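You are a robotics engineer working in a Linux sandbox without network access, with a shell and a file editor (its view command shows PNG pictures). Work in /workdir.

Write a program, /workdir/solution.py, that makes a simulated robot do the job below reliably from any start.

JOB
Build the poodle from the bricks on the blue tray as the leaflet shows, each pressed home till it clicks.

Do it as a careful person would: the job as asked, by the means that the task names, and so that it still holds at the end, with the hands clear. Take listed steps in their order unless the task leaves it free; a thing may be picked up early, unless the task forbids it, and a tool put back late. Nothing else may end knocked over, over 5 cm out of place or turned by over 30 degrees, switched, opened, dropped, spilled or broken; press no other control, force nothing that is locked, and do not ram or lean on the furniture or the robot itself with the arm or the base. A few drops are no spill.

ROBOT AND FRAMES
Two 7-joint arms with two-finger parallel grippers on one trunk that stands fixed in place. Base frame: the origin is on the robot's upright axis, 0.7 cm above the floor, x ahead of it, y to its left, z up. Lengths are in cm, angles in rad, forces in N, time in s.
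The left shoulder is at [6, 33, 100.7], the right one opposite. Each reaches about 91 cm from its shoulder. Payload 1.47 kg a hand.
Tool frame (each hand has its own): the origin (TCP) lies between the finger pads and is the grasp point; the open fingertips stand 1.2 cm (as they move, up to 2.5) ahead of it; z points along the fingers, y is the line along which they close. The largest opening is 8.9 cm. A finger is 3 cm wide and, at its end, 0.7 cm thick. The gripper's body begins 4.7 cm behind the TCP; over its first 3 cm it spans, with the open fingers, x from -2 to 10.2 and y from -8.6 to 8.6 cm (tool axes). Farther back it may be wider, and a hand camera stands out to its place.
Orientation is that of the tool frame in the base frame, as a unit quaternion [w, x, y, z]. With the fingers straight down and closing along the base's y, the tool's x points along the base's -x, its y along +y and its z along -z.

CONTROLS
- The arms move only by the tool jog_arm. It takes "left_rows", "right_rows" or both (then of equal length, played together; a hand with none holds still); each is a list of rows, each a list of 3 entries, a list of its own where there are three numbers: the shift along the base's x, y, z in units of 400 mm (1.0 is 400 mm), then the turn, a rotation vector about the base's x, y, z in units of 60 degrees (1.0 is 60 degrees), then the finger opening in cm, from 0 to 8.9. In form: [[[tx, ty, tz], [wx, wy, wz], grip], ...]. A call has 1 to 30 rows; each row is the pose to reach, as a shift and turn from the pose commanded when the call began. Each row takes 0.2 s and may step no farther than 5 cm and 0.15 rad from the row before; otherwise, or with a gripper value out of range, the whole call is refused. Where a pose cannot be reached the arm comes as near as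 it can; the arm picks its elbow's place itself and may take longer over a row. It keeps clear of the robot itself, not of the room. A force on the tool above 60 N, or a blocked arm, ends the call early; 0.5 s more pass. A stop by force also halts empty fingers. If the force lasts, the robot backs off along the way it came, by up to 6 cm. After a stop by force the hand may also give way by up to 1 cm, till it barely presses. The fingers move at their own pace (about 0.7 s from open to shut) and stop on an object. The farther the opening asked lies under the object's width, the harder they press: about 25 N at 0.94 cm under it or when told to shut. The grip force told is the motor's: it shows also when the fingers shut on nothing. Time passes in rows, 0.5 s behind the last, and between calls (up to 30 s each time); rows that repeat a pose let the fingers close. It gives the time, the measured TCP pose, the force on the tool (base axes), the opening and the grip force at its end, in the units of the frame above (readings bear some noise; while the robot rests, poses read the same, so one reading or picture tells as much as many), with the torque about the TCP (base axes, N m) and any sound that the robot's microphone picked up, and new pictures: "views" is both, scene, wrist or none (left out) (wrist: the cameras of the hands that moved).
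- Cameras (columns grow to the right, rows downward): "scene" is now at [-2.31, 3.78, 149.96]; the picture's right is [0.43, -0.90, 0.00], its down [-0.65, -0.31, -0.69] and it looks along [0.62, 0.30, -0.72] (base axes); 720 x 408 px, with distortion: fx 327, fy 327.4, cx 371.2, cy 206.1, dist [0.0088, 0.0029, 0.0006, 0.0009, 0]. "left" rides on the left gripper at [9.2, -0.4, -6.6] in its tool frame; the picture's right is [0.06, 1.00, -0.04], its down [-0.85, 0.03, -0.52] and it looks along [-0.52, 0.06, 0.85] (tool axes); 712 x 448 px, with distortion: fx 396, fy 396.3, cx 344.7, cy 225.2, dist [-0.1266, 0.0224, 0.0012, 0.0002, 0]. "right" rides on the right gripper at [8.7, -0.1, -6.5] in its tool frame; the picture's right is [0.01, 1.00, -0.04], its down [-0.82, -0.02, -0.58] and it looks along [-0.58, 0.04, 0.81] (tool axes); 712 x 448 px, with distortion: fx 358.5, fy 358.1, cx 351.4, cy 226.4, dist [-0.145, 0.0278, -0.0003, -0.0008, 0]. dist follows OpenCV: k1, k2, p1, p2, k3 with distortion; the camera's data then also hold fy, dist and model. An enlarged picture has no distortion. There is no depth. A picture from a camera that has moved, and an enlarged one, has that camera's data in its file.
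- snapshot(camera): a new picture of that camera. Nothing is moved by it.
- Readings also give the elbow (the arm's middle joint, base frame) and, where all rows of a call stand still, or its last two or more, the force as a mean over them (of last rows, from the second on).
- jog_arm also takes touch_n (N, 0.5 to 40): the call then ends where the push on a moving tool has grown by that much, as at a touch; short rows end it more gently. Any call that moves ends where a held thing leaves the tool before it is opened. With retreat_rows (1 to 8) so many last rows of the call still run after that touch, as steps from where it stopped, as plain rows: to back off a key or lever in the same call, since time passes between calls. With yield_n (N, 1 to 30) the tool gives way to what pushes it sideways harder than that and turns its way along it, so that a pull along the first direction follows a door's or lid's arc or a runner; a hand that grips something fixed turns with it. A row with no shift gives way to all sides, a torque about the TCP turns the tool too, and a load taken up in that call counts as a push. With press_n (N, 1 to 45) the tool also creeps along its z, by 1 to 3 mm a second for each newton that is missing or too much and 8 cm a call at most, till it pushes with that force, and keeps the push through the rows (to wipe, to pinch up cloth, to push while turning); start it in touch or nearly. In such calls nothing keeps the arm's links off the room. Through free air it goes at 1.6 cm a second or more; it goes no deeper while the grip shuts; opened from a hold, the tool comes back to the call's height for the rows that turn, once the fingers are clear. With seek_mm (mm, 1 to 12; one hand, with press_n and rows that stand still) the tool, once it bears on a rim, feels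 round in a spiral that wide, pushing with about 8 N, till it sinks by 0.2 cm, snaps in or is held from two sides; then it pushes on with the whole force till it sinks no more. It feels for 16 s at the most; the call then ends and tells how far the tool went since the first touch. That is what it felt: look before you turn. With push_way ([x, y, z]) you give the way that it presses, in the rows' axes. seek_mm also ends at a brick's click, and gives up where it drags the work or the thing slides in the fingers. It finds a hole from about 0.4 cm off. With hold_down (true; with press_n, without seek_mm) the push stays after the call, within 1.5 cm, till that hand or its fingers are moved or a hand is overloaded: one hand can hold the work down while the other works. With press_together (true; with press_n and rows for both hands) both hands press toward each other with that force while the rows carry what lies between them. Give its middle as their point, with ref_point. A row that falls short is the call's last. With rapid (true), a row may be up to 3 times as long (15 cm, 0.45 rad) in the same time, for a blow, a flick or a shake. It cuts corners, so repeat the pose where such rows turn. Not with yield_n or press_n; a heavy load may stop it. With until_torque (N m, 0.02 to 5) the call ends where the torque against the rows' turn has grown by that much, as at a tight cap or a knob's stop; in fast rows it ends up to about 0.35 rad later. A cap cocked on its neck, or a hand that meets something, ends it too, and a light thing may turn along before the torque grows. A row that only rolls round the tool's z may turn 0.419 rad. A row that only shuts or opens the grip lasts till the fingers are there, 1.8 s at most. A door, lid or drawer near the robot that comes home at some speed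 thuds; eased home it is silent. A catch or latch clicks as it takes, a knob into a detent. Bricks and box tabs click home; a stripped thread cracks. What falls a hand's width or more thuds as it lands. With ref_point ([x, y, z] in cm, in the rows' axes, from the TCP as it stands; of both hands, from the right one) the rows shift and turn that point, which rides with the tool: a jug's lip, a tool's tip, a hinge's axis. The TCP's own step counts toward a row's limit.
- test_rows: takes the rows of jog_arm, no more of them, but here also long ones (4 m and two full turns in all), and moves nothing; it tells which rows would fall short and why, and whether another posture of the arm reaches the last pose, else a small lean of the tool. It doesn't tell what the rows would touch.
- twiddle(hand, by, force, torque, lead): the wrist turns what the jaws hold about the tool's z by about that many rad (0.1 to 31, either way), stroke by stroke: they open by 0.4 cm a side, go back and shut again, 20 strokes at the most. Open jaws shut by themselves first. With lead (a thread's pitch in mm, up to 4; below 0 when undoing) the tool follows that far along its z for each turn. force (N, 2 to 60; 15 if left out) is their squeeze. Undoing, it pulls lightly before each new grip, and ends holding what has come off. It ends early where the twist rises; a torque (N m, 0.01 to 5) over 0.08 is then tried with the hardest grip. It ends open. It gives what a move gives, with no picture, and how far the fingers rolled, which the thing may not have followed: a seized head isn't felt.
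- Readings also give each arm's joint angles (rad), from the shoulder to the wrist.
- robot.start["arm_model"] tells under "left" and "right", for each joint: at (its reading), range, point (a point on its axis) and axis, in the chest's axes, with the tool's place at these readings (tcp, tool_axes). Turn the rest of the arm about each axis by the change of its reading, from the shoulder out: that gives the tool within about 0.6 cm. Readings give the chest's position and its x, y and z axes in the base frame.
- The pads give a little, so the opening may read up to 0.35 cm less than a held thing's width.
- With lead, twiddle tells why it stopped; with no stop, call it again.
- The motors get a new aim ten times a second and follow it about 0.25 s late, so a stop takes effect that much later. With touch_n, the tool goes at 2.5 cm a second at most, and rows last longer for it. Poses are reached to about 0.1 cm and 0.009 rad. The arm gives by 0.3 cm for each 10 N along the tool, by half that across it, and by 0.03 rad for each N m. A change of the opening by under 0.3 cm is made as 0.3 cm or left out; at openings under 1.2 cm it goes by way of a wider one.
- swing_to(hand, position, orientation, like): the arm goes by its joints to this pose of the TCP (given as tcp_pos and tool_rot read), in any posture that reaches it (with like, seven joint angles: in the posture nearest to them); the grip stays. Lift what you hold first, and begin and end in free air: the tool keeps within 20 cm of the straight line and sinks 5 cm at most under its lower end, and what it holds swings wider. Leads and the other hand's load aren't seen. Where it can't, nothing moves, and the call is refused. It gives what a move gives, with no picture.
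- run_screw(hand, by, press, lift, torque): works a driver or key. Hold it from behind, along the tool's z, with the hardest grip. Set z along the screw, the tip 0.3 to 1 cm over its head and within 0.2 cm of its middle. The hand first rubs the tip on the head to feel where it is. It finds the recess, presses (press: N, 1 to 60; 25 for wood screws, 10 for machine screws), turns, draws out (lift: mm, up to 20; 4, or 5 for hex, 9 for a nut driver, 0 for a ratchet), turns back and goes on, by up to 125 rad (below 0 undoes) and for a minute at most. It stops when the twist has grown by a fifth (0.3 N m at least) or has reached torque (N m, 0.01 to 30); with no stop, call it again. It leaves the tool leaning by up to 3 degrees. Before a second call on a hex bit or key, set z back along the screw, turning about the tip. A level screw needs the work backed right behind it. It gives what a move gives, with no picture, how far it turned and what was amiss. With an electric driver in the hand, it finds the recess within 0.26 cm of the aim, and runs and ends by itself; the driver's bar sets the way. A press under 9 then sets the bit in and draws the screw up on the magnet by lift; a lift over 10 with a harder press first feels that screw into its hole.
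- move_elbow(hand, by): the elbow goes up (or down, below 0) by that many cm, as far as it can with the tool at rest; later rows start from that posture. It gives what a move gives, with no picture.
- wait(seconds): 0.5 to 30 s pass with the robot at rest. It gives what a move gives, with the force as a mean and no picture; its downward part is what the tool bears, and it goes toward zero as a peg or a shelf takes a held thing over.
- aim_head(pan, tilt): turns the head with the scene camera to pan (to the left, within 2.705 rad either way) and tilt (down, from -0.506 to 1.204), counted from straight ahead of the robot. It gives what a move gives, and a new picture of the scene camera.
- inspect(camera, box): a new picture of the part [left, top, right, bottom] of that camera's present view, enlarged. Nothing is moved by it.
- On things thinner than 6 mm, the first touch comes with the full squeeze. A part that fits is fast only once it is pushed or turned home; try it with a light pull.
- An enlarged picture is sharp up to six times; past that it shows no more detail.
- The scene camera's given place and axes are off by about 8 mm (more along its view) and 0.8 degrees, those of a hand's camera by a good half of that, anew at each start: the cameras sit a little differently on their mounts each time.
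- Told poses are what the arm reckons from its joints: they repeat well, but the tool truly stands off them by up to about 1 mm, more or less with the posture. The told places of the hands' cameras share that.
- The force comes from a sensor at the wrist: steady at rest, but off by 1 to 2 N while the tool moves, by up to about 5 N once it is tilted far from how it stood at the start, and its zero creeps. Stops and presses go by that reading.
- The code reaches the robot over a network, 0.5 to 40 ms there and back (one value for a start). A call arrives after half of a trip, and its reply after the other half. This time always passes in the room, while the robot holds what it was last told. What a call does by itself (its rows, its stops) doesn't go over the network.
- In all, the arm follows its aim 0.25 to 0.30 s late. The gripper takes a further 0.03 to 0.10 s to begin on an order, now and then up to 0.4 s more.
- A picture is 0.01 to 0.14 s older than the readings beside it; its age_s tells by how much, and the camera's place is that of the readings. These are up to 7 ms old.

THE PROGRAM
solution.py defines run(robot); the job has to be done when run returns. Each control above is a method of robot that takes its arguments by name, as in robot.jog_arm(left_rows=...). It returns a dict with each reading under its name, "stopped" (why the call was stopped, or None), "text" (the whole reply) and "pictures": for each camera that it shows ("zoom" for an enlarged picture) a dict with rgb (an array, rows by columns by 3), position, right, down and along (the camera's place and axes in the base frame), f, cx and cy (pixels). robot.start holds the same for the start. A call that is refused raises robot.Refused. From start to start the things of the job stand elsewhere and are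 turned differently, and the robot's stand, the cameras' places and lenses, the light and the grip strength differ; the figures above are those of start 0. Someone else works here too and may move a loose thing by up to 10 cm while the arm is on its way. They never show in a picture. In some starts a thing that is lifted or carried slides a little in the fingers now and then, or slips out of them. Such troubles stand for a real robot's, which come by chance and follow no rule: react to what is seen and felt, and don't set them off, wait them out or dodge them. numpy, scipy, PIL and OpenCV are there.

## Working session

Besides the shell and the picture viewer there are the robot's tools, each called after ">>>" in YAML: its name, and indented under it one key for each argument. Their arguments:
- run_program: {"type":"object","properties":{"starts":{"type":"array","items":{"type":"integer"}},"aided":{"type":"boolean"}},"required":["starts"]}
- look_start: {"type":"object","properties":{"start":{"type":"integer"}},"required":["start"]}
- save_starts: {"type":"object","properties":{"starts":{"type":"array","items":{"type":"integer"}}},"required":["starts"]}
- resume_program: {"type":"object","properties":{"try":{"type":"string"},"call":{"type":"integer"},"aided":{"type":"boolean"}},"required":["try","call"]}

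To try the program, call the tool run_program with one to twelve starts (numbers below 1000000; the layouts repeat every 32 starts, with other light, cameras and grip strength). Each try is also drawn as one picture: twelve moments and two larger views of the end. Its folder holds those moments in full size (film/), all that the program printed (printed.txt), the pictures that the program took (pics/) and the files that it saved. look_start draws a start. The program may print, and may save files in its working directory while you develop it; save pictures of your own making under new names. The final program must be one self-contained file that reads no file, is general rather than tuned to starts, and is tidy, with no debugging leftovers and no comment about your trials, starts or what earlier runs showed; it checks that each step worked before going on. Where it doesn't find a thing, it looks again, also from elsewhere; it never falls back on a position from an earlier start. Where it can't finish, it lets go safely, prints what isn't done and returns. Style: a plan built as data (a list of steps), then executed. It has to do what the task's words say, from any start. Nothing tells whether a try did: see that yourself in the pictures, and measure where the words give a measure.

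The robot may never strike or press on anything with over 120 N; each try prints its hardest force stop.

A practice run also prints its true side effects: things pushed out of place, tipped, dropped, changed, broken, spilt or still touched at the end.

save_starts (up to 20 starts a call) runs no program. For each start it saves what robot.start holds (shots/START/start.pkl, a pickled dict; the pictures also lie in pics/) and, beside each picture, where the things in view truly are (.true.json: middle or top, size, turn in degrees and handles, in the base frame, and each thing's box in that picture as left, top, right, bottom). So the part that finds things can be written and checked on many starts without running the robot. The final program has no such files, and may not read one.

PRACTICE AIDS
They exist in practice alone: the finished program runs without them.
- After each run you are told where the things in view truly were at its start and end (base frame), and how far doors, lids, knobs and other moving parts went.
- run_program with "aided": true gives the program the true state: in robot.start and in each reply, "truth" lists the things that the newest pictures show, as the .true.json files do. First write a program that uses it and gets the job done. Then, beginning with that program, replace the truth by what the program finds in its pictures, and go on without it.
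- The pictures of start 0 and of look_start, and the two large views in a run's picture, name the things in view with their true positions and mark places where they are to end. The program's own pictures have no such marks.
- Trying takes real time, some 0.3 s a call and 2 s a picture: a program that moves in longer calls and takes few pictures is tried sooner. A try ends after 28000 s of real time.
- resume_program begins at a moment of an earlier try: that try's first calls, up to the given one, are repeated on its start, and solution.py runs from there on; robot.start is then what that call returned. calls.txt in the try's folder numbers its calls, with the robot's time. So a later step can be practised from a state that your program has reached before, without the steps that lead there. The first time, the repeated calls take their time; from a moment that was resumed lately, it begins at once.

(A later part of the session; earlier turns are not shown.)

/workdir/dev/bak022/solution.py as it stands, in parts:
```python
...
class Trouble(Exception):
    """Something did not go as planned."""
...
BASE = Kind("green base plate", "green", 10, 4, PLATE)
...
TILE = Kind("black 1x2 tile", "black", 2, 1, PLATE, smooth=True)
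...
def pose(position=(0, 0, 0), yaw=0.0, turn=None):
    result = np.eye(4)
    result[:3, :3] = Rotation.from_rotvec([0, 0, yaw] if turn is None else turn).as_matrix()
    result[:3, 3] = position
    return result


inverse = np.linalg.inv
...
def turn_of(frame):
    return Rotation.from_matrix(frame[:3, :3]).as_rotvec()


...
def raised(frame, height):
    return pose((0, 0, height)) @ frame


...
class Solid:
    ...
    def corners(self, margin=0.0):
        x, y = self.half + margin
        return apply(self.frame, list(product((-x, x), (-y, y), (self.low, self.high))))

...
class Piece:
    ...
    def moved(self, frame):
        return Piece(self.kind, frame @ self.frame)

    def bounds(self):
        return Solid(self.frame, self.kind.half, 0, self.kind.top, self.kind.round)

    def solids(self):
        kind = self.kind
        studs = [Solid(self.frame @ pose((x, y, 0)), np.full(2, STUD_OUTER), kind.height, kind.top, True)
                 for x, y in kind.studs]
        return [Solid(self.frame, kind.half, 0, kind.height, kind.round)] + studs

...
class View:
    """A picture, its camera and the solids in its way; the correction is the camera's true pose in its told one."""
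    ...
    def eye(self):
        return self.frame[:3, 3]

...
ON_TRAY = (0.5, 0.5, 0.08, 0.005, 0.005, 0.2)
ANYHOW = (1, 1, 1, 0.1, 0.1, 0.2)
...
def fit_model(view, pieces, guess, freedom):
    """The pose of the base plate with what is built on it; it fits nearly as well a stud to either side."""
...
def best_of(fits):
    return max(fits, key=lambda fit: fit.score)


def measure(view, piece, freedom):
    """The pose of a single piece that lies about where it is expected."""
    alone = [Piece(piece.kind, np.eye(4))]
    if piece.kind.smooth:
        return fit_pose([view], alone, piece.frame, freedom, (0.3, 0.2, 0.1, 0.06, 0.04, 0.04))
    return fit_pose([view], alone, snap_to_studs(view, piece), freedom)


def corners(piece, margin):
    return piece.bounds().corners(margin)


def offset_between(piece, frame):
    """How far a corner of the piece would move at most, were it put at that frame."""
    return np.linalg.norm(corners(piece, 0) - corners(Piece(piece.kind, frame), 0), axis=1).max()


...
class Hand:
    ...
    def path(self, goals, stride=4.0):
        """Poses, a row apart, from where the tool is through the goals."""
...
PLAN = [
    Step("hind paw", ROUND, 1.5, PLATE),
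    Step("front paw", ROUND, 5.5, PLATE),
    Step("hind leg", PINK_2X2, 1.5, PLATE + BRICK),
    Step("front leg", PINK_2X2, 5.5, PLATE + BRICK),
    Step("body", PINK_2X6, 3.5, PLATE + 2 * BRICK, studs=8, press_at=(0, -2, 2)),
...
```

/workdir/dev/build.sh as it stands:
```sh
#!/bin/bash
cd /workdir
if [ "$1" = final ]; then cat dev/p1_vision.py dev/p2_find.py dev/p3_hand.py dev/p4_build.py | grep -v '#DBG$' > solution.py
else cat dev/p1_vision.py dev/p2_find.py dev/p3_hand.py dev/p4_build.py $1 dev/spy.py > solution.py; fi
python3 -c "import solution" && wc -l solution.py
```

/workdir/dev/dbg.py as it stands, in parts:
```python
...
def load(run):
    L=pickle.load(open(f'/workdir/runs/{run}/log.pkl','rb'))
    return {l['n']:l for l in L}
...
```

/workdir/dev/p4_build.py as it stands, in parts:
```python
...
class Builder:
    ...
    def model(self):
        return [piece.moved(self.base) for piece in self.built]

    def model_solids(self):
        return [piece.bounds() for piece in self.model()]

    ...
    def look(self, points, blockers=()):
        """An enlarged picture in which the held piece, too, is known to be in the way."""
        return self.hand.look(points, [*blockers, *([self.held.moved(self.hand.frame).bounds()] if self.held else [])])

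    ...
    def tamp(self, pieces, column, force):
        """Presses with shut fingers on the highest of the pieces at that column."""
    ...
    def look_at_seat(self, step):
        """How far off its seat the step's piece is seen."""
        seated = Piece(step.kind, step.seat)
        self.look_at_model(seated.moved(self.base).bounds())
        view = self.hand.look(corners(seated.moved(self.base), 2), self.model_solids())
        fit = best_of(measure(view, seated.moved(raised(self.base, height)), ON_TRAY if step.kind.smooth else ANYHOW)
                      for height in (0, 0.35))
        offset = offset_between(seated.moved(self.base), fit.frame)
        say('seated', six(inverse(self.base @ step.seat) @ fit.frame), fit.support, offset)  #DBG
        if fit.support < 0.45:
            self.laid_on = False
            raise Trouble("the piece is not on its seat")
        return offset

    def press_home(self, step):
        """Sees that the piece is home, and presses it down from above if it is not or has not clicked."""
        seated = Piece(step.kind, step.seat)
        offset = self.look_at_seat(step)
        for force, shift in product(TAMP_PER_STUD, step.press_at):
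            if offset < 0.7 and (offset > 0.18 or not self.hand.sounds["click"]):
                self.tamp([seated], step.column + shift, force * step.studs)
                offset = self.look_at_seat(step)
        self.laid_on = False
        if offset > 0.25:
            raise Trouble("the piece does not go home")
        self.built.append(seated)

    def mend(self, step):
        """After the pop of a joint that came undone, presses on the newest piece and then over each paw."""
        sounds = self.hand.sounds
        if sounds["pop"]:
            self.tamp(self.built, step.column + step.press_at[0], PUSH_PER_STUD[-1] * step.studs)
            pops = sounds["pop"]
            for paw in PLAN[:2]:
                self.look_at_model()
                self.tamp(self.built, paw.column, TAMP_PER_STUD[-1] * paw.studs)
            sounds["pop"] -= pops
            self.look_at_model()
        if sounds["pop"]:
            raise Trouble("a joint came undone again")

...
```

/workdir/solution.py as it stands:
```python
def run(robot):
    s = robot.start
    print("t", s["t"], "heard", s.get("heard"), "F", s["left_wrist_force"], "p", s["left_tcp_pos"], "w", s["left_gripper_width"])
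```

View /workdir/dev/b.png

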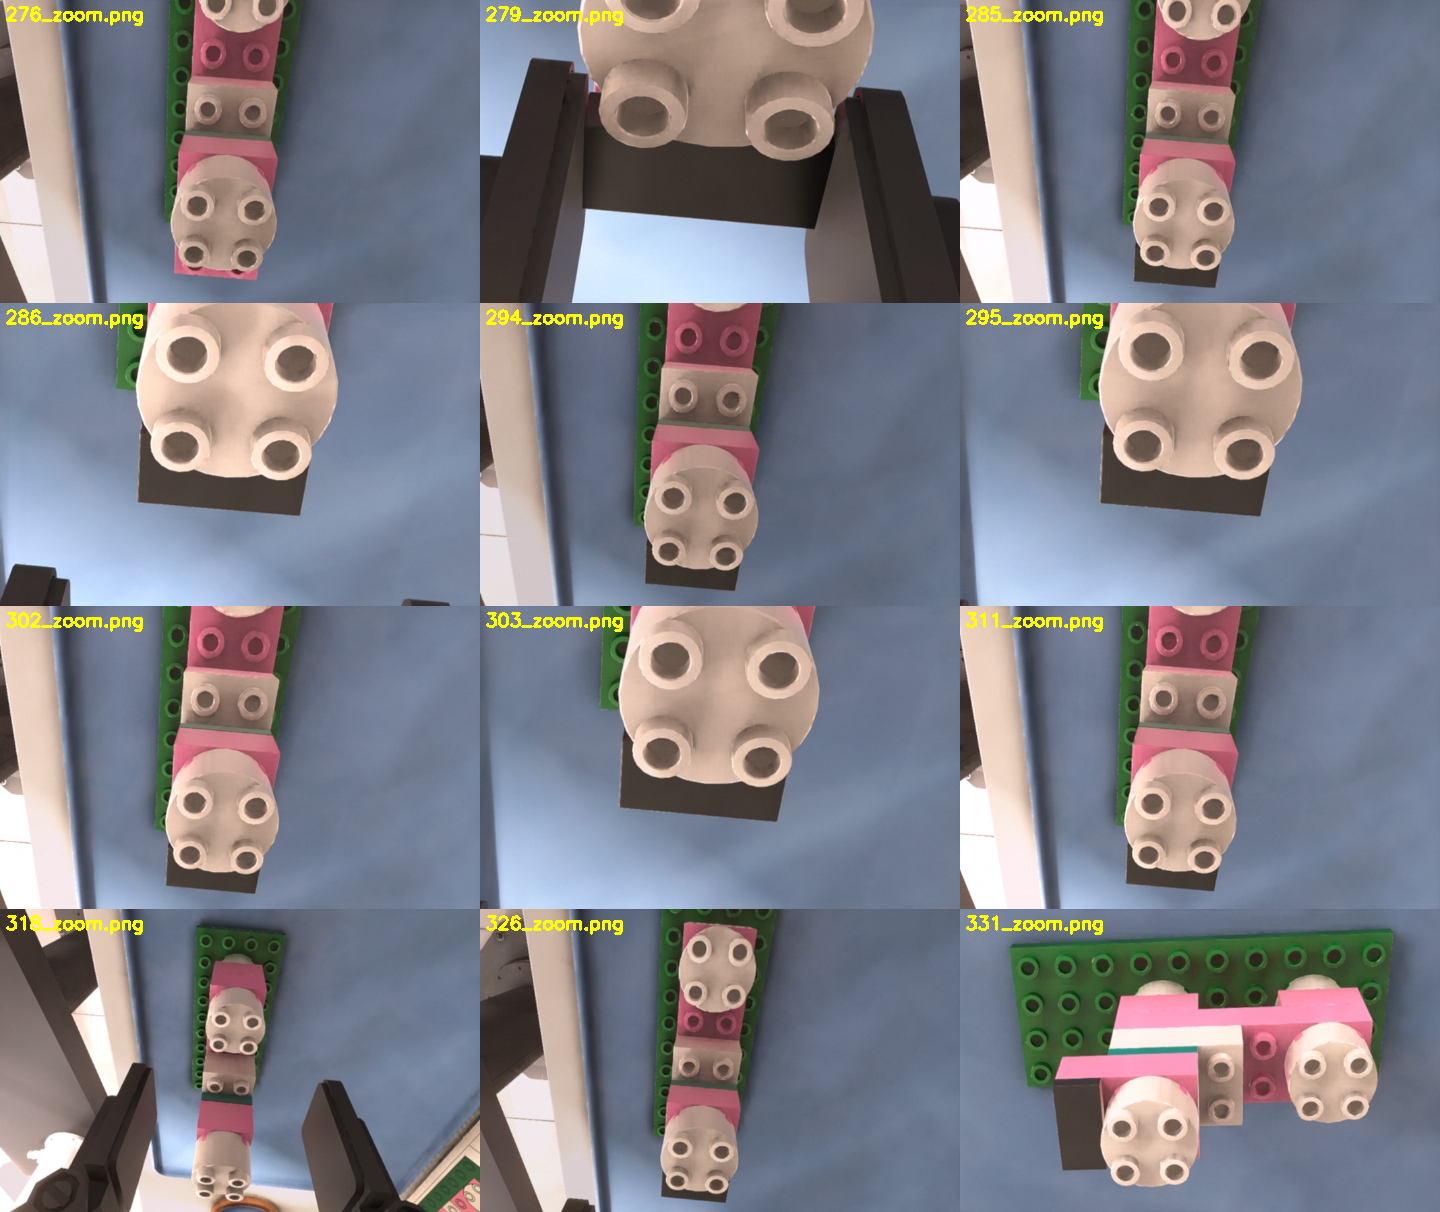

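>>> resume_program:
  try: "022_start20"
  call: 280

```text
start 20: the program ran to its end; ended at 381 s after 0 calls; force stops 0; side effects: poodle is still touched; picture: runs/031_start20/film.png
truly, at the start (base frame, cm): white round brick middle [60.0, 43.6, 90.8], turned 13.0 degrees; white round brick middle [54.1, 3.1, 90.8], turned -102.0 degrees; pink two-by-two brick middle [66.1, 12.6, 90.8], turned -134.0 degrees; pink two-by-two brick middle [61.6, 3.6, 90.8], turned 34.0 degrees; pink two-by-six brick middle [68.5, 21.2, 90.8], turned -179.0 degrees; white two-by-three brick middle [65.7, 41.7, 90.8], turned -128.0 degrees; white round brick middle [54.4, 41.4, 90.8], turned 43.0 degrees; teal two-by-two building plate middle [69.0, 1.7, 90.2], turned -116.0 degrees; pink two-by-three brick middle [66.1, 31.2, 90.8], turned -153.0 degrees; black one-by-two building tile middle [44.8, 40.6, 90.0], turned 78.0 degrees; white round brick middle [47.6, 4.4, 90.8], turned -18.0 degrees; red ring middle [61.2, -13.5, 99.8], turned -82.0 degrees; orange ring middle [61.2, -13.5, 97.7], turned -83.0 degrees; yellow ring middle [61.2, -13.5, 95.6], turned -83.0 degrees; green ring middle [61.2, -13.5, 93.6], turned -83.0 degrees; blue ring middle [61.2, -13.5, 91.5], turned -83.0 degrees
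truly, at the end (base frame, cm): pink two-by-two brick middle [49.4, 25.3, 93.4], turned 1.0 degrees; pink two-by-six brick middle [49.5, 22.1, 95.3], turned -89.0 degrees; white two-by-three brick middle [49.5, 19.7, 97.2], turned -89.0 degrees; white round brick middle [49.4, 25.3, 97.2], turned 1.0 degrees; teal two-by-two building plate middle [49.5, 18.9, 98.5], turned -179.0 degrees; green base plate middle [49.5, 20.5, 90.2], turned -89.0 degrees; blue play tray middle [57.9, 20.6, 89.8], turned -88.0 degrees; domino box middle [47.5, 23.7, 76.8], turned -88.0 degrees; top drawer middle [52.4, 3.1, 75.8], slid to 7.83 (shut 0.0, open 40.0); brick poodle leaflet middle [86.4, 22.3, 102.5], turned -87.0 degrees; red ring middle [61.2, -13.5, 99.8], turned -82.0 degrees; orange ring middle [61.2, -13.5, 97.7], turned -83.0 degrees; yellow ring middle [61.2, -13.5, 95.6], turned -83.0 degrees; green ring middle [61.2, -13.5, 93.6], turned -83.0 degrees; blue ring middle [61.2, -13.5, 91.5], turned -83.0 degrees; stacking rings middle [61.2, -13.5, 95.7], turned -83.0 degrees
truly, parts that move: top drawer slides from 0 (shut) to 400 (open) mm: 78.3 at the start, 78.3 to 78.3 on the way, 78.3 at the end
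t 380.9 heard None F [1.4, -0.8, 38.6] p [49.35, 25.27, 100.81] w 0.0
```

```bash
cd /workdir; for d in runs/01[3-9]_start* runs/02[01]_start*; do if grep -q "pop" $d/trace.txt 2>/dev/null; then echo "== $d"; grep -n "=====\|heard\|TROUBLE" $d/trace.txt | sed -E "s/^[0-9]+:([0-9]+) [0-9.]+ ([a-z_\/]+) .*(press_n': [0-9.]+|touch_n)?.*heard: ([a-z, ]+).*/\1 \2 \4/" | grep -B2 -A3 "pop" | cut -c1-90 | tr '\n' '|'; echo; fi; done 2>/dev/null | cut -c1-520
```

```text
== runs/013_start19
194 put_on/press_home/push_down click|319:   # ===== topknot|213 carry_out/put_on/press_home pop|214 put_on/press_home/push_down click, click|368:   # ===== nose|247 put_on/press_home/push_down click|
== runs/013_start2
61 put_on/press_home/push_down click|102:   # ===== hind leg|82 press_home/ease_off/push_down click, pop|88 mend/tamp/push_down click|152:   # ===== front leg|113 put_on/press_home/push_down click|--|276:   # ===== collar|193 put_on/press_home/push_down click|194 press_home/ease_off/push_down pop|207 mend/tamp/push_down click|326:   # ===== head|226 put_on/press_home/push_down click|
== runs/018_start68
425:   # ===== nose|282 put_on/press_on/push_down click|283 press_on/ease_off/push_down pop|289 carry_out/mend/tamp click|
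== runs/019_start100
39:   # ===== hind paw|50 put_on/press_on/push_down click|52 put_on/put_on/let_go pop|57 carry_out/mend/tamp click|111:   # ===== front paw|91 put_on/press_on/push_down click|
== runs/019_start107
321:   # ===== chest|230 put_on/press_on/push_down click|231 press_on/ease_off/push_down pop|237 carry_out/mend/tamp click|398:   # ===== collar|266 insist/carry_out/put_on thud|
== runs/019_start109
610:   # TROUBLE injected drop|618:   # ===== nose|434 press_home/tamp/push_down pop|676:   # TROUBLE the piece does not go home|684:   # ===== nose|766:   # TROUBLE stopped in row 8 (left hand): the force on the tool changed by as much as|--|1018:   # TROUBLE the black 1x2 tile clings to the model|1026:   # ===== nose|692 carry_out/press_home/tamp pop|1054:   # TROUBLE the piece does not go home|
== runs/021_start168
138:   # ===== front paw|163 put_on/press_on/push_down click|165 put_on/put_on/let_go pop|170 carry_out/mend/tamp click|284:   # ===== hind leg|203 put_on/press_on/push_down click|
```

>>> resume_program:
  try: "022_start20"
  call: 272

```text
start 20: the program ran to its end; ended at 367 s after 0 calls; force stops 0; side effects: the hand isn't clear of poodle; picture: runs/032_start20/film.png
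truly, at the start (base frame, cm): white round brick middle [60.0, 43.6, 90.8], turned 13.0 degrees; white round brick middle [54.1, 3.1, 90.8], turned -102.0 degrees; pink two-by-two brick middle [66.1, 12.6, 90.8], turned -134.0 degrees; pink two-by-two brick middle [61.6, 3.6, 90.8], turned 34.0 degrees; pink two-by-six brick middle [68.5, 21.2, 90.8], turned -179.0 degrees; white two-by-three brick middle [65.7, 41.7, 90.8], turned -128.0 degrees; white round brick middle [54.4, 41.4, 90.8], turned 43.0 degrees; teal two-by-two building plate middle [69.0, 1.7, 90.2], turned -116.0 degrees; pink two-by-three brick middle [66.1, 31.2, 90.8], turned -153.0 degrees; black one-by-two building tile middle [44.8, 40.6, 90.0], turned 78.0 degrees; white round brick middle [47.6, 4.4, 90.8], turned -18.0 degrees; red ring middle [61.2, -13.5, 99.8], turned -82.0 degrees; orange ring middle [61.2, -13.5, 97.7], turned -83.0 degrees; yellow ring middle [61.2, -13.5, 95.6], turned -83.0 degrees; green ring middle [61.2, -13.5, 93.6], turned -83.0 degrees; blue ring middle [61.2, -13.5, 91.5], turned -83.0 degrees
truly, at the end (base frame, cm): white round brick middle [49.4, 25.3, 91.5], turned -89.0 degrees; pink two-by-two brick middle [49.4, 25.3, 93.4], turned 1.0 degrees; pink two-by-six brick middle [49.5, 22.1, 95.3], turned -89.0 degrees; white two-by-three brick middle [49.5, 19.7, 97.2], turned -89.0 degrees; white round brick middle [49.4, 25.3, 97.2], turned 1.0 degrees; teal two-by-two building plate middle [49.5, 18.9, 98.5], turned -179.0 degrees; green base plate middle [49.5, 20.5, 90.2], turned -89.0 degrees; blue play tray middle [57.9, 20.6, 89.8], turned -88.0 degrees; domino box middle [47.5, 23.7, 76.8], turned -88.0 degrees; top drawer middle [52.4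, 3.1, 75.8], slid to 7.83 (shut 0.0, open 40.0); red ring middle [61.2, -13.5, 99.8], turned -82.0 degrees; orange ring middle [61.2, -13.5, 97.7], turned -83.0 degrees; yellow ring middle [61.2, -13.5, 95.6], turned -83.0 degrees; green ring middle [61.2, -13.5, 93.6], turned -83.0 degrees; blue ring middle [61.2, -13.5, 91.5], turned -83.0 degrees; stacking rings middle [61.2, -13.5, 95.7], turned -83.0 degrees
truly, parts that move: top drawer slides from 0 (shut) to 400 (open) mm: 78.3 at the start, 78.3 to 78.3 on the way, 78.3 at the end
t 367.5 heard click F [0.3, -0.2, -0.6] p [49.59, 18.88, 101.5] w 0.0
```

>>> resume_program:
  try: "022_start20"
  call: 266

```text
start 20: the program ran to its end; ended at 360 s after 0 calls; force stops 0; side effects: poodle is still touched; picture: runs/033_start20/film.png
truly, at the start (base frame, cm): white round brick middle [60.0, 43.6, 90.8], turned 13.0 degrees; white round brick middle [54.1, 3.1, 90.8], turned -102.0 degrees; pink two-by-two brick middle [66.1, 12.6, 90.8], turned -134.0 degrees; pink two-by-two brick middle [61.6, 3.6, 90.8], turned 34.0 degrees; pink two-by-six brick middle [68.5, 21.2, 90.8], turned -179.0 degrees; white two-by-three brick middle [65.7, 41.7, 90.8], turned -128.0 degrees; white round brick middle [54.4, 41.4, 90.8], turned 43.0 degrees; teal two-by-two building plate middle [69.0, 1.7, 90.2], turned -116.0 degrees; pink two-by-three brick middle [66.1, 31.2, 90.8], turned -153.0 degrees; black one-by-two building tile middle [44.8, 40.6, 90.0], turned 78.0 degrees; white round brick middle [47.6, 4.4, 90.8], turned -18.0 degrees; red ring middle [61.2, -13.5, 99.8], turned -82.0 degrees; orange ring middle [61.2, -13.5, 97.7], turned -83.0 degrees; yellow ring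 middle [61.2, -13.5, 95.6], turned -83.0 degrees; green ring middle [61.2, -13.5, 93.6], turned -83.0 degrees; blue ring middle [61.2, -13.5, 91.5], turned -83.0 degrees
truly, at the end (base frame, cm): white round brick middle [49.1, 25.3, 91.5], turned -89.0 degrees; pink two-by-two brick middle [49.1, 25.3, 93.4], turned 1.0 degrees; pink two-by-six brick middle [49.2, 22.1, 95.3], turned -89.0 degrees; white two-by-three brick middle [49.2, 19.7, 97.2], turned -89.0 degrees; white round brick middle [49.1, 25.3, 97.2], turned 1.0 degrees; teal two-by-two building plate middle [49.3, 18.9, 98.5], turned -179.0 degrees; green base plate middle [49.2, 20.5, 90.2], turned -89.0 degrees; blue play tray middle [57.9, 20.6, 89.8], turned -88.0 degrees; domino box middle [47.5, 23.7, 76.8], turned -88.0 degrees; top drawer middle [52.4, 3.1, 75.8], slid to 7.83 (shut 0.0, open 40.0); red ring middle [61.2, -13.5, 99.8], turned -82.0 degrees; orange ring middle [61.2, -13.5, 97.7], turned -83.0 degrees; yellow ring middle [61.2, -13.5, 95.6], turned -83.0 degrees; green ring middle [61.2, -13.5, 93.6], turned -83.0 degrees; blue ring middle [61.2, -13.5, 91.5], turned -83.0 degrees; stacking rings middle [61.2, -13.5, 95.7], turned -83.0 degrees
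truly, parts that move: top drawer slides from 0 (shut) to 400 (open) mm: 78.3 at the start, 78.3 to 78.3 on the way, 78.3 at the end
t 360.3 heard pop F [0.5, -0.8, 2.7] p [49.21, 19.08, 100.72] w 3.16
```

```bash
cd /workdir && dev/build.sh final && md5sum solution.py
for d in runs/01[4-9]_start* runs/02[01]_start*; do awk '/===== nose/{f=1} f&&/click/{c=1} f&&c&&/# seated/{print; exit}' $d/trace.txt 2>/dev/null; done | sed 's/ *# seated //' | sort -k8 -n | awk '{print $NF, $0}' | sort -n | tail -14
cat > dev/t20.py <<'E'
import sys,json,glob,cv2,numpy as np
sys.path.insert(0,'/workdir')
import solution as S
def pic(f):
    d=json.load(open(f.replace('.png','.json'))); d['rgb']=cv2.imread(f)[...,::-1]; return d
print(json.load(open('/workdir/runs/022_start31/pics/285_zoom.json')))
E
python3 dev/t20.py
```

```text
1630 solution.py
36d1b0e228cac3c5d41f268c1b378ffe  solution.py
0.087 [0.01, -0.04, -0.07, 0.0, -0.0, 0.0] 1.0 0.087
0.089 [0.02, -0.04, -0.07, 0.0, -0.0, -0.1] 1.0 0.089
0.09 [0.01, -0.06, -0.05, 0.0, -0.0, -0.5] 1.0 0.09
0.091 [0.02, -0.03, -0.08, 0.0, -0.0, -0.2] 1.0 0.091
0.093 [0.02, -0.04, -0.08, 0.0, 0.0, -0.1] 1.0 0.093
0.095 [0.01, -0.06, -0.07, 0.0, 0.0, -0.1] 1.0 0.095
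0.096 [0.01, -0.08, -0.04, 0.0, -0.0, -0.2] 1.0 0.096
0.098 [0.02, -0.04, -0.08, 0.0, -0.0, 0.2] 1.0 0.098
0.098 [0.02, -0.05, -0.08, 0.0, 0.0, -0.2] 1.0 0.098
0.104 [0.03, -0.05, -0.08, 0.0, 0.0, -0.2] 1.0 0.104
0.115 [0.02, -0.07, -0.08, 0.0, -0.0, 0.3] 1.0 0.115
0.286 [-0.02, -0.02, 0.28, -0.0, 0.0, -0.1] 1.0 0.286
0.398 [-0.09, -0.22, 0.31, 0.0, -0.0, -0.3] 1.0 0.398
0.464 [0.06, 0.3, 0.34, 0.0, -0.0, -0.1] 0.792 0.464
{'position': [48.67, 17.5, 116.1], 'right': [0.9954, -0.0813, -0.0518], 'down': [-0.0403, -0.8397, 0.5416], 'along': [-0.0876, -0.537, -0.8391], 'f': 585.3, 'cx': 283.3, 'cy': 395.4, 'age_s': 0.035}
```

```bash
cd /workdir && for d in runs/01[4-9]_start* runs/02[01]_start*; do if awk '/===== nose/{f=1} f&&/click/{c=1} f&&c&&/# seated/{print; exit}' $d/trace.txt 2>/dev/null | grep -q "0.286$\|0.398$\|0.464$"; then echo "== $d"; awk '/===== nose/{f=1} f' $d/trace.txt | grep "heard\|seated\|TROUBLE\|pressed\|tamped" | sed -E "s/^([0-9]+) [0-9.]+ ([a-z_\/]+) .*heard: ([a-z, ]+).*/\1 \2 \3/" | head -14 | cut -c1-100; fi; done
cat > dev/t20.py <<'E'
import sys,json,glob,cv2,numpy as np
sys.path.insert(0,'/workdir')
from solution import *
def pic(n,run='022_start31'):
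    f=f'/workdir/runs/{run}/pics/{n}_zoom.png'
    d=json.load(open(f.replace('.png','.json'))); d['rgb']=cv2.imread(f)[...,::-1]; return d
def six(T): return np.r_[T[:3,3].round(2), np.degrees(turn_of(T)).round(1)]
built=[Piece(BASE,np.eye(4))]+[Piece(s.kind,s.seat) for s in PLAN[:-1]]
seated=Piece(TILE,PLAN[-1].seat)
for a,b in ((285,286),(294,295),(302,303)):
    base=pose((48.8,12.9,91.2),np.radians(-99))
    v=View(pic(a),np.eye(4),[seated.moved(base).bounds()])
    for _ in range(3):
        fit=fit_model(v,built,base,ANYHOW); base=fit.frame
    v=View(pic(b),np.eye(4),[p.moved(base).bounds() for p in built])
    print(a,six(base),round(fit.support,2))
    for h in (0,0.35):
        f=measure(v,seated.moved(raised(base,h)),ON_TRAY)
        print('   ',h,six(inverse(base@seated.frame)@f.frame),round(f.support,2),f.edges,round(f.score,1),round(offset_between(seated.moved(base),f.frame),3))
E
python3 dev/t20.py
```

```text
== runs/019_start109
394 insist/carry_out/put_on thud
   # TROUBLE injected drop
   # pressed [-0.046, -0.009, 0.296]
   # seated [-0.03, -0.05, 0.3, 0.0, -0.0, -0.0] 1.0 0.309
   # tamped [-0.026, -0.034, 0.366] {'click': 0}
   # seated [-0.02, -0.02, 0.28, -0.0, 0.0, -0.1] 1.0 0.286
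434 press_home/tamp/push_down pop
   # tamped [0.029, -0.04, 0.275] {'click': 0, 'pop': 1}
   # seated [-0.02, -0.07, 0.25, 0.0, -0.0, -0.0] 1.0 0.262
   # TROUBLE the piece does not go home
   # TROUBLE stopped in row 8 (left hand): the force on the tool changed by as much as was asked; th
   # pressed [0.077, 0.035, 0.209]
   # seated [0.08, -0.1, 0.28, 0.0, -0.0, -0.2] 1.0 0.305
   # tamped [0.008, -0.071, 0.29] {'click': 0, 'pop': 1}
== runs/019_start111
372 insist/carry_out/put_on thud
   # TROUBLE injected drop
   # TROUBLE the piece does not sit in the fingers as it should
   # pressed [-0.009, 0.024, 0.339]
   # pressed [-0.075, -0.021, 0.341]
   # pressed [-0.027, 0.021, 0.316]
   # pressed [-0.008, 0.01, 0.342]
   # pressed [-0.039, -0.026, 0.357]
   # pressed [-0.032, 0.063, 0.343]
   # pressed [-0.011, -0.029, 0.342]
   # pressed [0.013, -0.02, 0.361]
   # pressed [0.015, -0.019, 0.367]
   # seated [-0.02, -0.19, 0.31, 0.0, -0.0, -0.3] 1.0 0.37
   # tamped [0.028, -0.053, 0.357] {'click': 0}
== runs/020_start137
356 insist/carry_out/put_on thud
   # TROUBLE injected drop
562 put_on/press_on/push_down click
   # pressed [-0.021, 0.004, -0.125]
   # seated [0.06, 0.3, 0.34, 0.0, -0.0, -0.1] 0.792 0.464
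   # tamped [-0.001, -0.022, -0.075] {'click': 1}
   # seated [0.02, -0.04, -0.09, 0.0, 0.0, 0.0] 1.0 0.103
285 [ 48.96  13.43  92.23   0.3   -0.3  -98.6 ] 0.8
    0 [ 0. -0.  0. -0. -0. -0.] 0 0 -0.0 0.0
    0.35 [ 0.07  0.29  0.34 -0.    0.    0.4 ] 0.81 26 9.3 0.465
294 [ 48.88  13.43  92.22   0.5   -0.   -98.6 ] 0.67
    0 [ 0. -0.  0.  0. -0. -0.] 0 0 -0.0 0.0
    0.35 [ 0.08  0.29  0.34 -0.   -0.    0.5 ] 0.8 25 8.8 0.467
302 [ 48.81  13.35  91.98   0.2   -0.2  -98.9 ] 0.43
    0 [ 0.05 -0.12  0.01  0.    0.    0.4 ] 0.96 28 14.4 0.143
    0.35 [ 0.07  0.11  0.35 -0.   -0.    0.4 ] 0.79 28 9.4 0.374
```

```bash
cd /workdir && cat >> dev/t20.py <<'E'
import solution as S
orig=S.visible_edges
def ve(view,pieces,frame):
    e=orig(view,pieces,frame)
    if pieces[0].kind==TILE:
        allv=copy(view); allv.blockers=[b for i,b in enumerate(view.blockers) if i!=9]
        print('      z',round((inverse(base@seated.frame)@frame)[2,3],3),'edges',len(e),'without head as blocker',len(orig(allv,pieces,frame)))
    return e
S.visible_edges=ve
base=pose((48.8,12.9,91.2),np.radians(-99))
v=View(pic(285),np.eye(4),[seated.moved(base).bounds()])
for _ in range(3): base=fit_model(v,built,base,ANYHOW).frame
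v=View(pic(286),np.eye(4),[p.moved(base).bounds() for p in built])
measure(v,seated.moved(base),ON_TRAY)
E
python3 dev/t20.py | tail -7; grep -n "seated'" dev/p4_build.py; grep -n "'model'\|calib" dev/p4_build.py; grep "# calib" runs/021_start160/trace.txt; ls runs/0{14,18,19,20,21}_start*/log.pkl | wc -l
```

```text
    0 [ 0. -0.  0.  0. -0. -0.] 0 0 -0.0 0.0
    0.35 [ 0.08  0.29  0.34 -0.   -0.    0.5 ] 0.8 25 8.8 0.467
302 [ 48.81  13.35  91.98   0.2   -0.2  -98.9 ] 0.43
    0 [ 0.05 -0.12  0.01  0.    0.    0.4 ] 0.96 28 14.4 0.143
    0.35 [ 0.07  0.11  0.35 -0.   -0.    0.4 ] 0.79 28 9.4 0.374
      z 0.0 edges 25 without head as blocker 26
      z -0.147 edges 0 without head as blocker 25
645:        say('seated', six(inverse(self.base @ step.seat) @ fit.frame), fit.support, offset)  #DBG
255:    def calibrate(self):
274:        say('calib', result.x, floor, np.abs(result.fun).max())  #DBG
288:        self.calibrate()
559:        say('model', six(fit.frame), 'change', six(inverse(self.base) @ fit.frame), fit.support)  #DBG
   # calib [-0.199, 0.119, -0.437, 0.0, -0.003, -0.004, 45.014, 25.756, -1.489] 89.742 1.129
60
```

```bash
cd /workdir && cat > dev/t21.py <<'E'
"""replay all logged looks at the nose's seat with old / new freedom"""
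import sys,re,glob,pickle,cv2,numpy as np
sys.path.insert(0,'/workdir')
from solution import *
from multiprocessing import Pool
built=[Piece(BASE,np.eye(4))]+[Piece(s.kind,s.seat) for s in PLAN[:-1]]
seated=Piece(TILE,PLAN[-1].seat)
NEW=(0.5,0.5,0.003,0.005,0.005,0.2)
def one(d):
    L=open(d+'/trace.txt').read().split('\n'); out=[]
    try: log=pickle.load(open(d+'/log.pkl','rb'))
    except Exception: return out
    nose=False; click=False
    for l in L:
        if '# calib' in l: c=eval(re.search(r'\[.*?\]',l).group()); corr=pose(c[:3],turn=c[3:6])
        if '=====' in l: nose='nose' in l
        if nose and 'heard: click' in l: click=True
        if '# model' in l: c=eval(re.search(r'\[.*?\]',l).group()); base=pose(c[:3],turn=np.radians(c[3:]))
        if re.match(r'\d+ ',l): n=int(l.split()[0])
        if nose and '# seated' in l:
            p=dict(log[n]['r']['pictures']['zoom']); p['rgb']=cv2.imdecode(p['rgb'],1)
            v=View(p,corr,[q.moved(base).bounds() for q in built]); r=[]
            for fr in (ON_TRAY,NEW):
                f=best_of(measure(v,seated.moved(raised(base,h)),fr) for h in (0,0.35))
                r+=[round(offset_between(seated.moved(base),f.frame),3),round(f.support,2)]
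            out.append((d[14:],n,click,float(l.split()[-1]),*r))
    return out
if __name__=='__main__':
    R=sum(Pool(8).map(one,sorted(glob.glob('/workdir/runs/01[4689]_start*')+glob.glob('/workdir/runs/02[01]_start*'))),[])
    C=[r for r in R if r[2]]; U=[r for r in R if not r[2]]
    print('clicked',len(C),'old>0.18',sum(r[4]>.18 for r in C),'new>0.18',sum(r[6]>.18 for r in C),'min new support',min(r[7] for r in C))
    for r in sorted(C,key=lambda r:-r[6])[:8]: print('  ',*r)
    print('unclicked',len(U))
    for r in sorted(U,key=lambda r:r[6])[:40]: print('  ',*r)
E
python3 dev/t21.py
```

```text
clicked 54 old>0.18 2 new>0.18 6 min new support 0.77
   016_start38 499 True 0.024 0.444 0.81 0.451 0.81
   021_start168 499 True 0.07 0.064 1.0 0.451 0.88
   014_start10 279 True 0.077 0.099 1.0 0.449 0.84
   016_start36 467 True 0.104 0.097 1.0 0.443 0.81
   014_start16 345 True 0.084 0.092 1.0 0.436 0.81
   014_start6 251 True 0.093 0.095 1.0 0.424 0.79
   021_start178 565 True 0.08 0.075 1.0 0.077 0.96
   016_start39 623 True 0.081 0.082 1.0 0.065 1.0
unclicked 24
   019_start107 557 False 0.0 0.0 0 0.011 0.19
   021_start168 491 False 0.081 0.081 1.0 0.043 1.0
   019_start109 439 False 0.262 0.263 1.0 0.253 0.79
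   014_start16 337 False 0.273 0.277 1.0 0.286 0.79
   019_start109 544 False 0.307 0.309 1.0 0.339 0.79
   019_start109 431 False 0.286 0.29 1.0 0.351 1.0
   019_start109 423 False 0.309 0.31 1.0 0.352 1.0
   019_start109 627 False 0.304 0.308 1.0 0.36 0.97
   019_start109 536 False 0.305 0.312 1.0 0.363 0.82
   019_start109 635 False 0.301 0.307 1.0 0.364 0.76
   019_start109 619 False 0.315 0.321 1.0 0.368 0.93
   019_start109 690 False 0.314 0.319 1.0 0.368 0.79
   019_start109 552 False 0.311 0.316 1.0 0.37 0.77
   019_start111 528 False 0.37 0.372 1.0 0.393 1.0
   019_start111 536 False 0.398 0.4 1.0 0.415 1.0
   019_start109 698 False 0.387 0.393 0.97 0.417 0.79
   019_start111 609 False 0.401 0.407 1.0 0.421 0.97
   019_start111 674 False 0.39 0.403 1.0 0.421 1.0
   019_start109 706 False 0.382 0.389 1.0 0.423 0.77
   019_start111 682 False 0.404 0.409 1.0 0.424 0.97
   019_start111 617 False 0.407 0.413 1.0 0.429 1.0
   019_start111 601 False 0.426 0.434 1.0 0.449 0.97
   019_start111 544 False 0.441 0.441 1.0 0.454 0.97
   019_start111 690 False 0.451 0.453 1.0 0.464 1.0
```

```bash
cd /workdir && cat > dev/t21.py <<'E'
"""replay all logged looks at a seat with bounds / true solids as blockers"""
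import sys,re,glob,pickle,cv2,numpy as np
sys.path.insert(0,'/workdir')
from solution import *
from multiprocessing import Pool
cv2.setNumThreads(1)
def one(d):
    L=open(d+'/trace.txt').read().split('\n'); out=[]
    try: log=pickle.load(open(d+'/log.pkl','rb'))
    except Exception: return out
    k=None; click=False
    for l in L:
        if '# calib' in l: c=eval(re.search(r'\[.*?\]',l).group()); corr=pose(c[:3],turn=c[3:6])
        if '=====' in l:
            k2=[s.part for s in PLAN].index(l.split('===== ')[1].strip())
            if k2!=k: click=False
            k=k2
        if re.search('heard: [a-z, ]*click',l): click=True
        if '# model' in l: c=eval(re.search(r'\[.*?\]',l).group()); base=pose(c[:3],turn=np.radians(c[3:]))
        if re.match(r'\d+ ',l): n=int(l.split()[0])
        if '# seated' in l:
            built=[q.moved(base) for q in [Piece(BASE,np.eye(4))]+[Piece(s.kind,s.seat) for s in PLAN[:k]]]
            seated=Piece(PLAN[k].kind,PLAN[k].seat)
            p=dict(log[n]['r']['pictures']['zoom']); p['rgb']=cv2.imdecode(p['rgb'],1); r=[]
            for bl in ([q.bounds() for q in built],[s for q in built[1:] for s in q.solids()]+[built[0].bounds()]):
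                v=View(p,corr,bl)
                fits=[measure(v,seated.moved(raised(base,h)),ON_TRAY if k==10 else ANYHOW) for h in (0,0.35)]
                f=best_of(fits)
                r+=[round(offset_between(seated.moved(base),f.frame),3),round(f.support,2)]
            r+=[round(offset_between(seated.moved(base),fits[0].frame),3),round(fits[0].support,2),fits[0].edges]
            out.append((d[14:],PLAN[k].part,n,click,*r))
    return out
if __name__=='__main__':
    R=sum(Pool(8).map(one,sorted(glob.glob('/workdir/runs/01[4689]_start*')+glob.glob('/workdir/runs/02[01]_start*')),1),[])
    pickle.dump(R,open('/workdir/dev/t21.pkl','wb'))
    for name,sel in (('nose',[r for r in R if r[1]=='nose']),('others',[r for r in R if r[1]!='nose'])):
        C=[r for r in sel if r[3]]; U=[r for r in sel if not r[3]]
        print(name,'clicked',len(C),'old>0.18',sum(r[4]>.18 for r in C),'new>0.18',sum(r[6]>.18 for r in C),'min support',min(r[5] for r in C),min(r[7] for r in C))
        for r in sorted(C,key=lambda r:-max(r[4],r[6]))[:7]: print('  ',*r)
        print(' unclicked',len(U),'changed verdict',[r for r in U if (r[4]>.25)!=(r[6]>.25)][:6])
        if name=='nose':
            for r in sorted(U,key=lambda r:r[8])[:8]: print('  ',*r)
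E
OMP_NUM_THREADS=1 OPENBLAS_NUM_THREADS=1 timeout 560 python3 dev/t21.py
```

```text
nose clicked 54 old>0.18 2 new>0.18 0 min support 0.79 0.81
   020_start137 nose 567 True 0.464 0.79 0.045 0.81 0.045 0.81 26
   016_start38 nose 499 True 0.444 0.81 0.029 0.85 0.029 0.85 27
   018_start72 nose 247 True 0.121 1.0 0.127 1.0 0.127 1.0 29
   020_start137 nose 575 True 0.113 1.0 0.122 1.0 0.122 1.0 27
   021_start160 nose 388 True 0.104 1.0 0.11 1.0 0.11 1.0 28
   021_start162 nose 449 True 0.095 1.0 0.102 1.0 0.102 1.0 29
   014_start10 nose 279 True 0.099 1.0 0.084 1.0 0.084 1.0 26
 unclicked 24 changed verdict [('019_start107', 'nose', 557, False, np.float64(0.0), 0, np.float64(0.416), np.float64(0.88), np.float64(0.416), np.float64(0.88), np.int64(25)), ('019_start109', 'nose', 439, False, np.float64(0.263), np.float64(1.0), np.float64(0.214), np.float64(1.0), np.float64(0.214), np.float64(1.0), np.int64(33))]
   019_start109 nose 619 False 0.321 1.0 0.314 1.0 0.062 0.66 29
   019_start109 nose 552 False 0.316 1.0 0.312 0.97 0.076 0.64 28
   021_start168 nose 491 False 0.081 1.0 0.079 1.0 0.079 1.0 27
   019_start111 nose 528 False 0.372 1.0 0.372 1.0 0.12 0.65 31
   019_start111 nose 536 False 0.4 1.0 0.401 1.0 0.147 0.65 31
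   019_start111 nose 674 False 0.403 1.0 0.405 1.0 0.176 0.66 32
   019_start111 nose 617 False 0.413 1.0 0.413 1.0 0.18 0.67 30
   019_start109 nose 698 False 0.393 0.97 0.39 0.97 0.183 0.7 30
others clicked 639 old>0.18 0 new>0.18 0 min support 0.82 0.82
   021_start178 hind leg 142 True 0.132 0.96 0.132 0.96 0.131 0.96 228
   014_start8 collar 229 True 0.125 0.9 0.09 0.89 0.09 0.89 225
   016_start39 head 573 True 0.125 0.95 0.091 0.97 0.091 0.97 320
   021_start175 front leg 104 True 0.12 0.97 0.12 0.97 0.12 0.97 228
   016_start40 hind paw 53 True 0.114 0.94 0.114 0.94 0.114 0.94 194
   021_start178 collar 415 True 0.114 0.94 0.099 0.93 0.098 0.92 223
   018_start68 collar 227 True 0.112 0.94 0.11 0.93 0.11 0.93 210
 unclicked 161 changed verdict [('014_start16', 'tail', 204, False, np.float64(0.253), np.float64(0.93), np.float64(0.244), np.float64(0.93), np.float64(0.244), np.float64(0.93), np.int64(214)), ('016_start38', 'topknot', 444, False, np.float64(0.264), np.float64(0.95), np.float64(0.245), np.float64(0.95), np.float64(0.246), np.float64(0.95), np.int64(214)), ('021_start176', 'body', 189, False, np.float64(0.255), np.float64(0.98), np.float64(0.246), np.float64(0.98), np.float64(0.246), np.float64(0.98), np.int64(583))]
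```

```bash
cd /workdir && python3 - <<'E'
import pickle,numpy as np
R=pickle.load(open('dev/t21.pkl','rb'))
last={}
for r in R: last[r[:2]]=r
print('steps',len(last),'ended without click:',[(r[0],r[1],float(r[6])) for r in last.values() if not r[3]])
U=np.array([r[6] for r in R if not r[3] and r[7]>.45]); print('unclicked offsets',np.percentile(U,[0,10,50,90]))
p='dev/p4_build.py'; s=open(p).read()
def rep(a,b):
    global s
    assert s.count(a)==1,a
    s=s.replace(a,b)
rep('''        view = self.hand.look(corners(seated.moved(self.base), 2), self.model_solids())
''','''        in_the_way = self.model_solids()[:1] + [solid for piece in self.model()[1:] for solid in piece.solids()]
        view = self.hand.look(corners(seated.moved(self.base), 2), in_the_way)
''')
rep('''        seated = Piece(step.kind, step.seat)
        offset = self.look_at_seat(step)
''','''        seated, sounds = Piece(step.kind, step.seat), self.hand.sounds
        offset = self.look_at_seat(step)
''')
rep('''(offset > 0.18 or not self.hand.sounds["click"])''','''(offset > 0.18 or not sounds["click"])''')
rep('''        if offset > 0.25:
            raise Trouble("the piece does not go home")
''','''        if offset > (0.25 if sounds["click"] else 0.18):
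            raise Trouble("the piece does not go home")
        if not sounds["click"]:
            print(f"{step.part}: the piece looks home, but no click was heard")
''')
rep('''        if sounds["pop"]:
            self.tamp(self.built, step.column''','''        if sounds["pop"]:
            print(f"{step.part}: a joint came undone and is pressed again")
            self.tamp(self.built, step.column''')
open(p,'w').write(s)
E
dev/build.sh final; diff solution.py dev/bak022/solution.py; awk 'length>120' solution.py | wc -l
```

```text
steps 696 ended without click: [('019_start107', 'nose', 0.416), ('019_start109', 'nose', 0.388), ('019_start110', 'collar', 0.433), ('019_start111', 'nose', 0.454)]
unclicked offsets [0.03   0.079  0.285  0.3714]
1634 solution.py
1535,1536c1535
<         in_the_way = self.model_solids()[:1] + [solid for piece in self.model()[1:] for solid in piece.solids()]
<         view = self.hand.look(corners(seated.moved(self.base), 2), in_the_way)
---
>         view = self.hand.look(corners(seated.moved(self.base), 2), self.model_solids())
1547c1546
<         seated, sounds = Piece(step.kind, step.seat), self.hand.sounds
---
>         seated = Piece(step.kind, step.seat)
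1550c1549
<             if offset < 0.7 and (offset > 0.18 or not sounds["click"]):
---
>             if offset < 0.7 and (offset > 0.18 or not self.hand.sounds["click"]):
1554c1553
<         if offset > (0.25 if sounds["click"] else 0.18):
---
>         if offset > 0.25:
1556,1557d1554
<         if not sounds["click"]:
<             print(f"{step.part}: the piece looks home, but no click was heard")
1564d1560
<             print(f"{step.part}: a joint came undone and is pressed again")
0
```

```bash
cd /workdir && mkdir -p dev/bak034 && cp dev/p*.py solution.py dev/bak034/ && md5sum solution.py
```

```text
90ea576ac5d91472f5893a18d9360af6  solution.py
```

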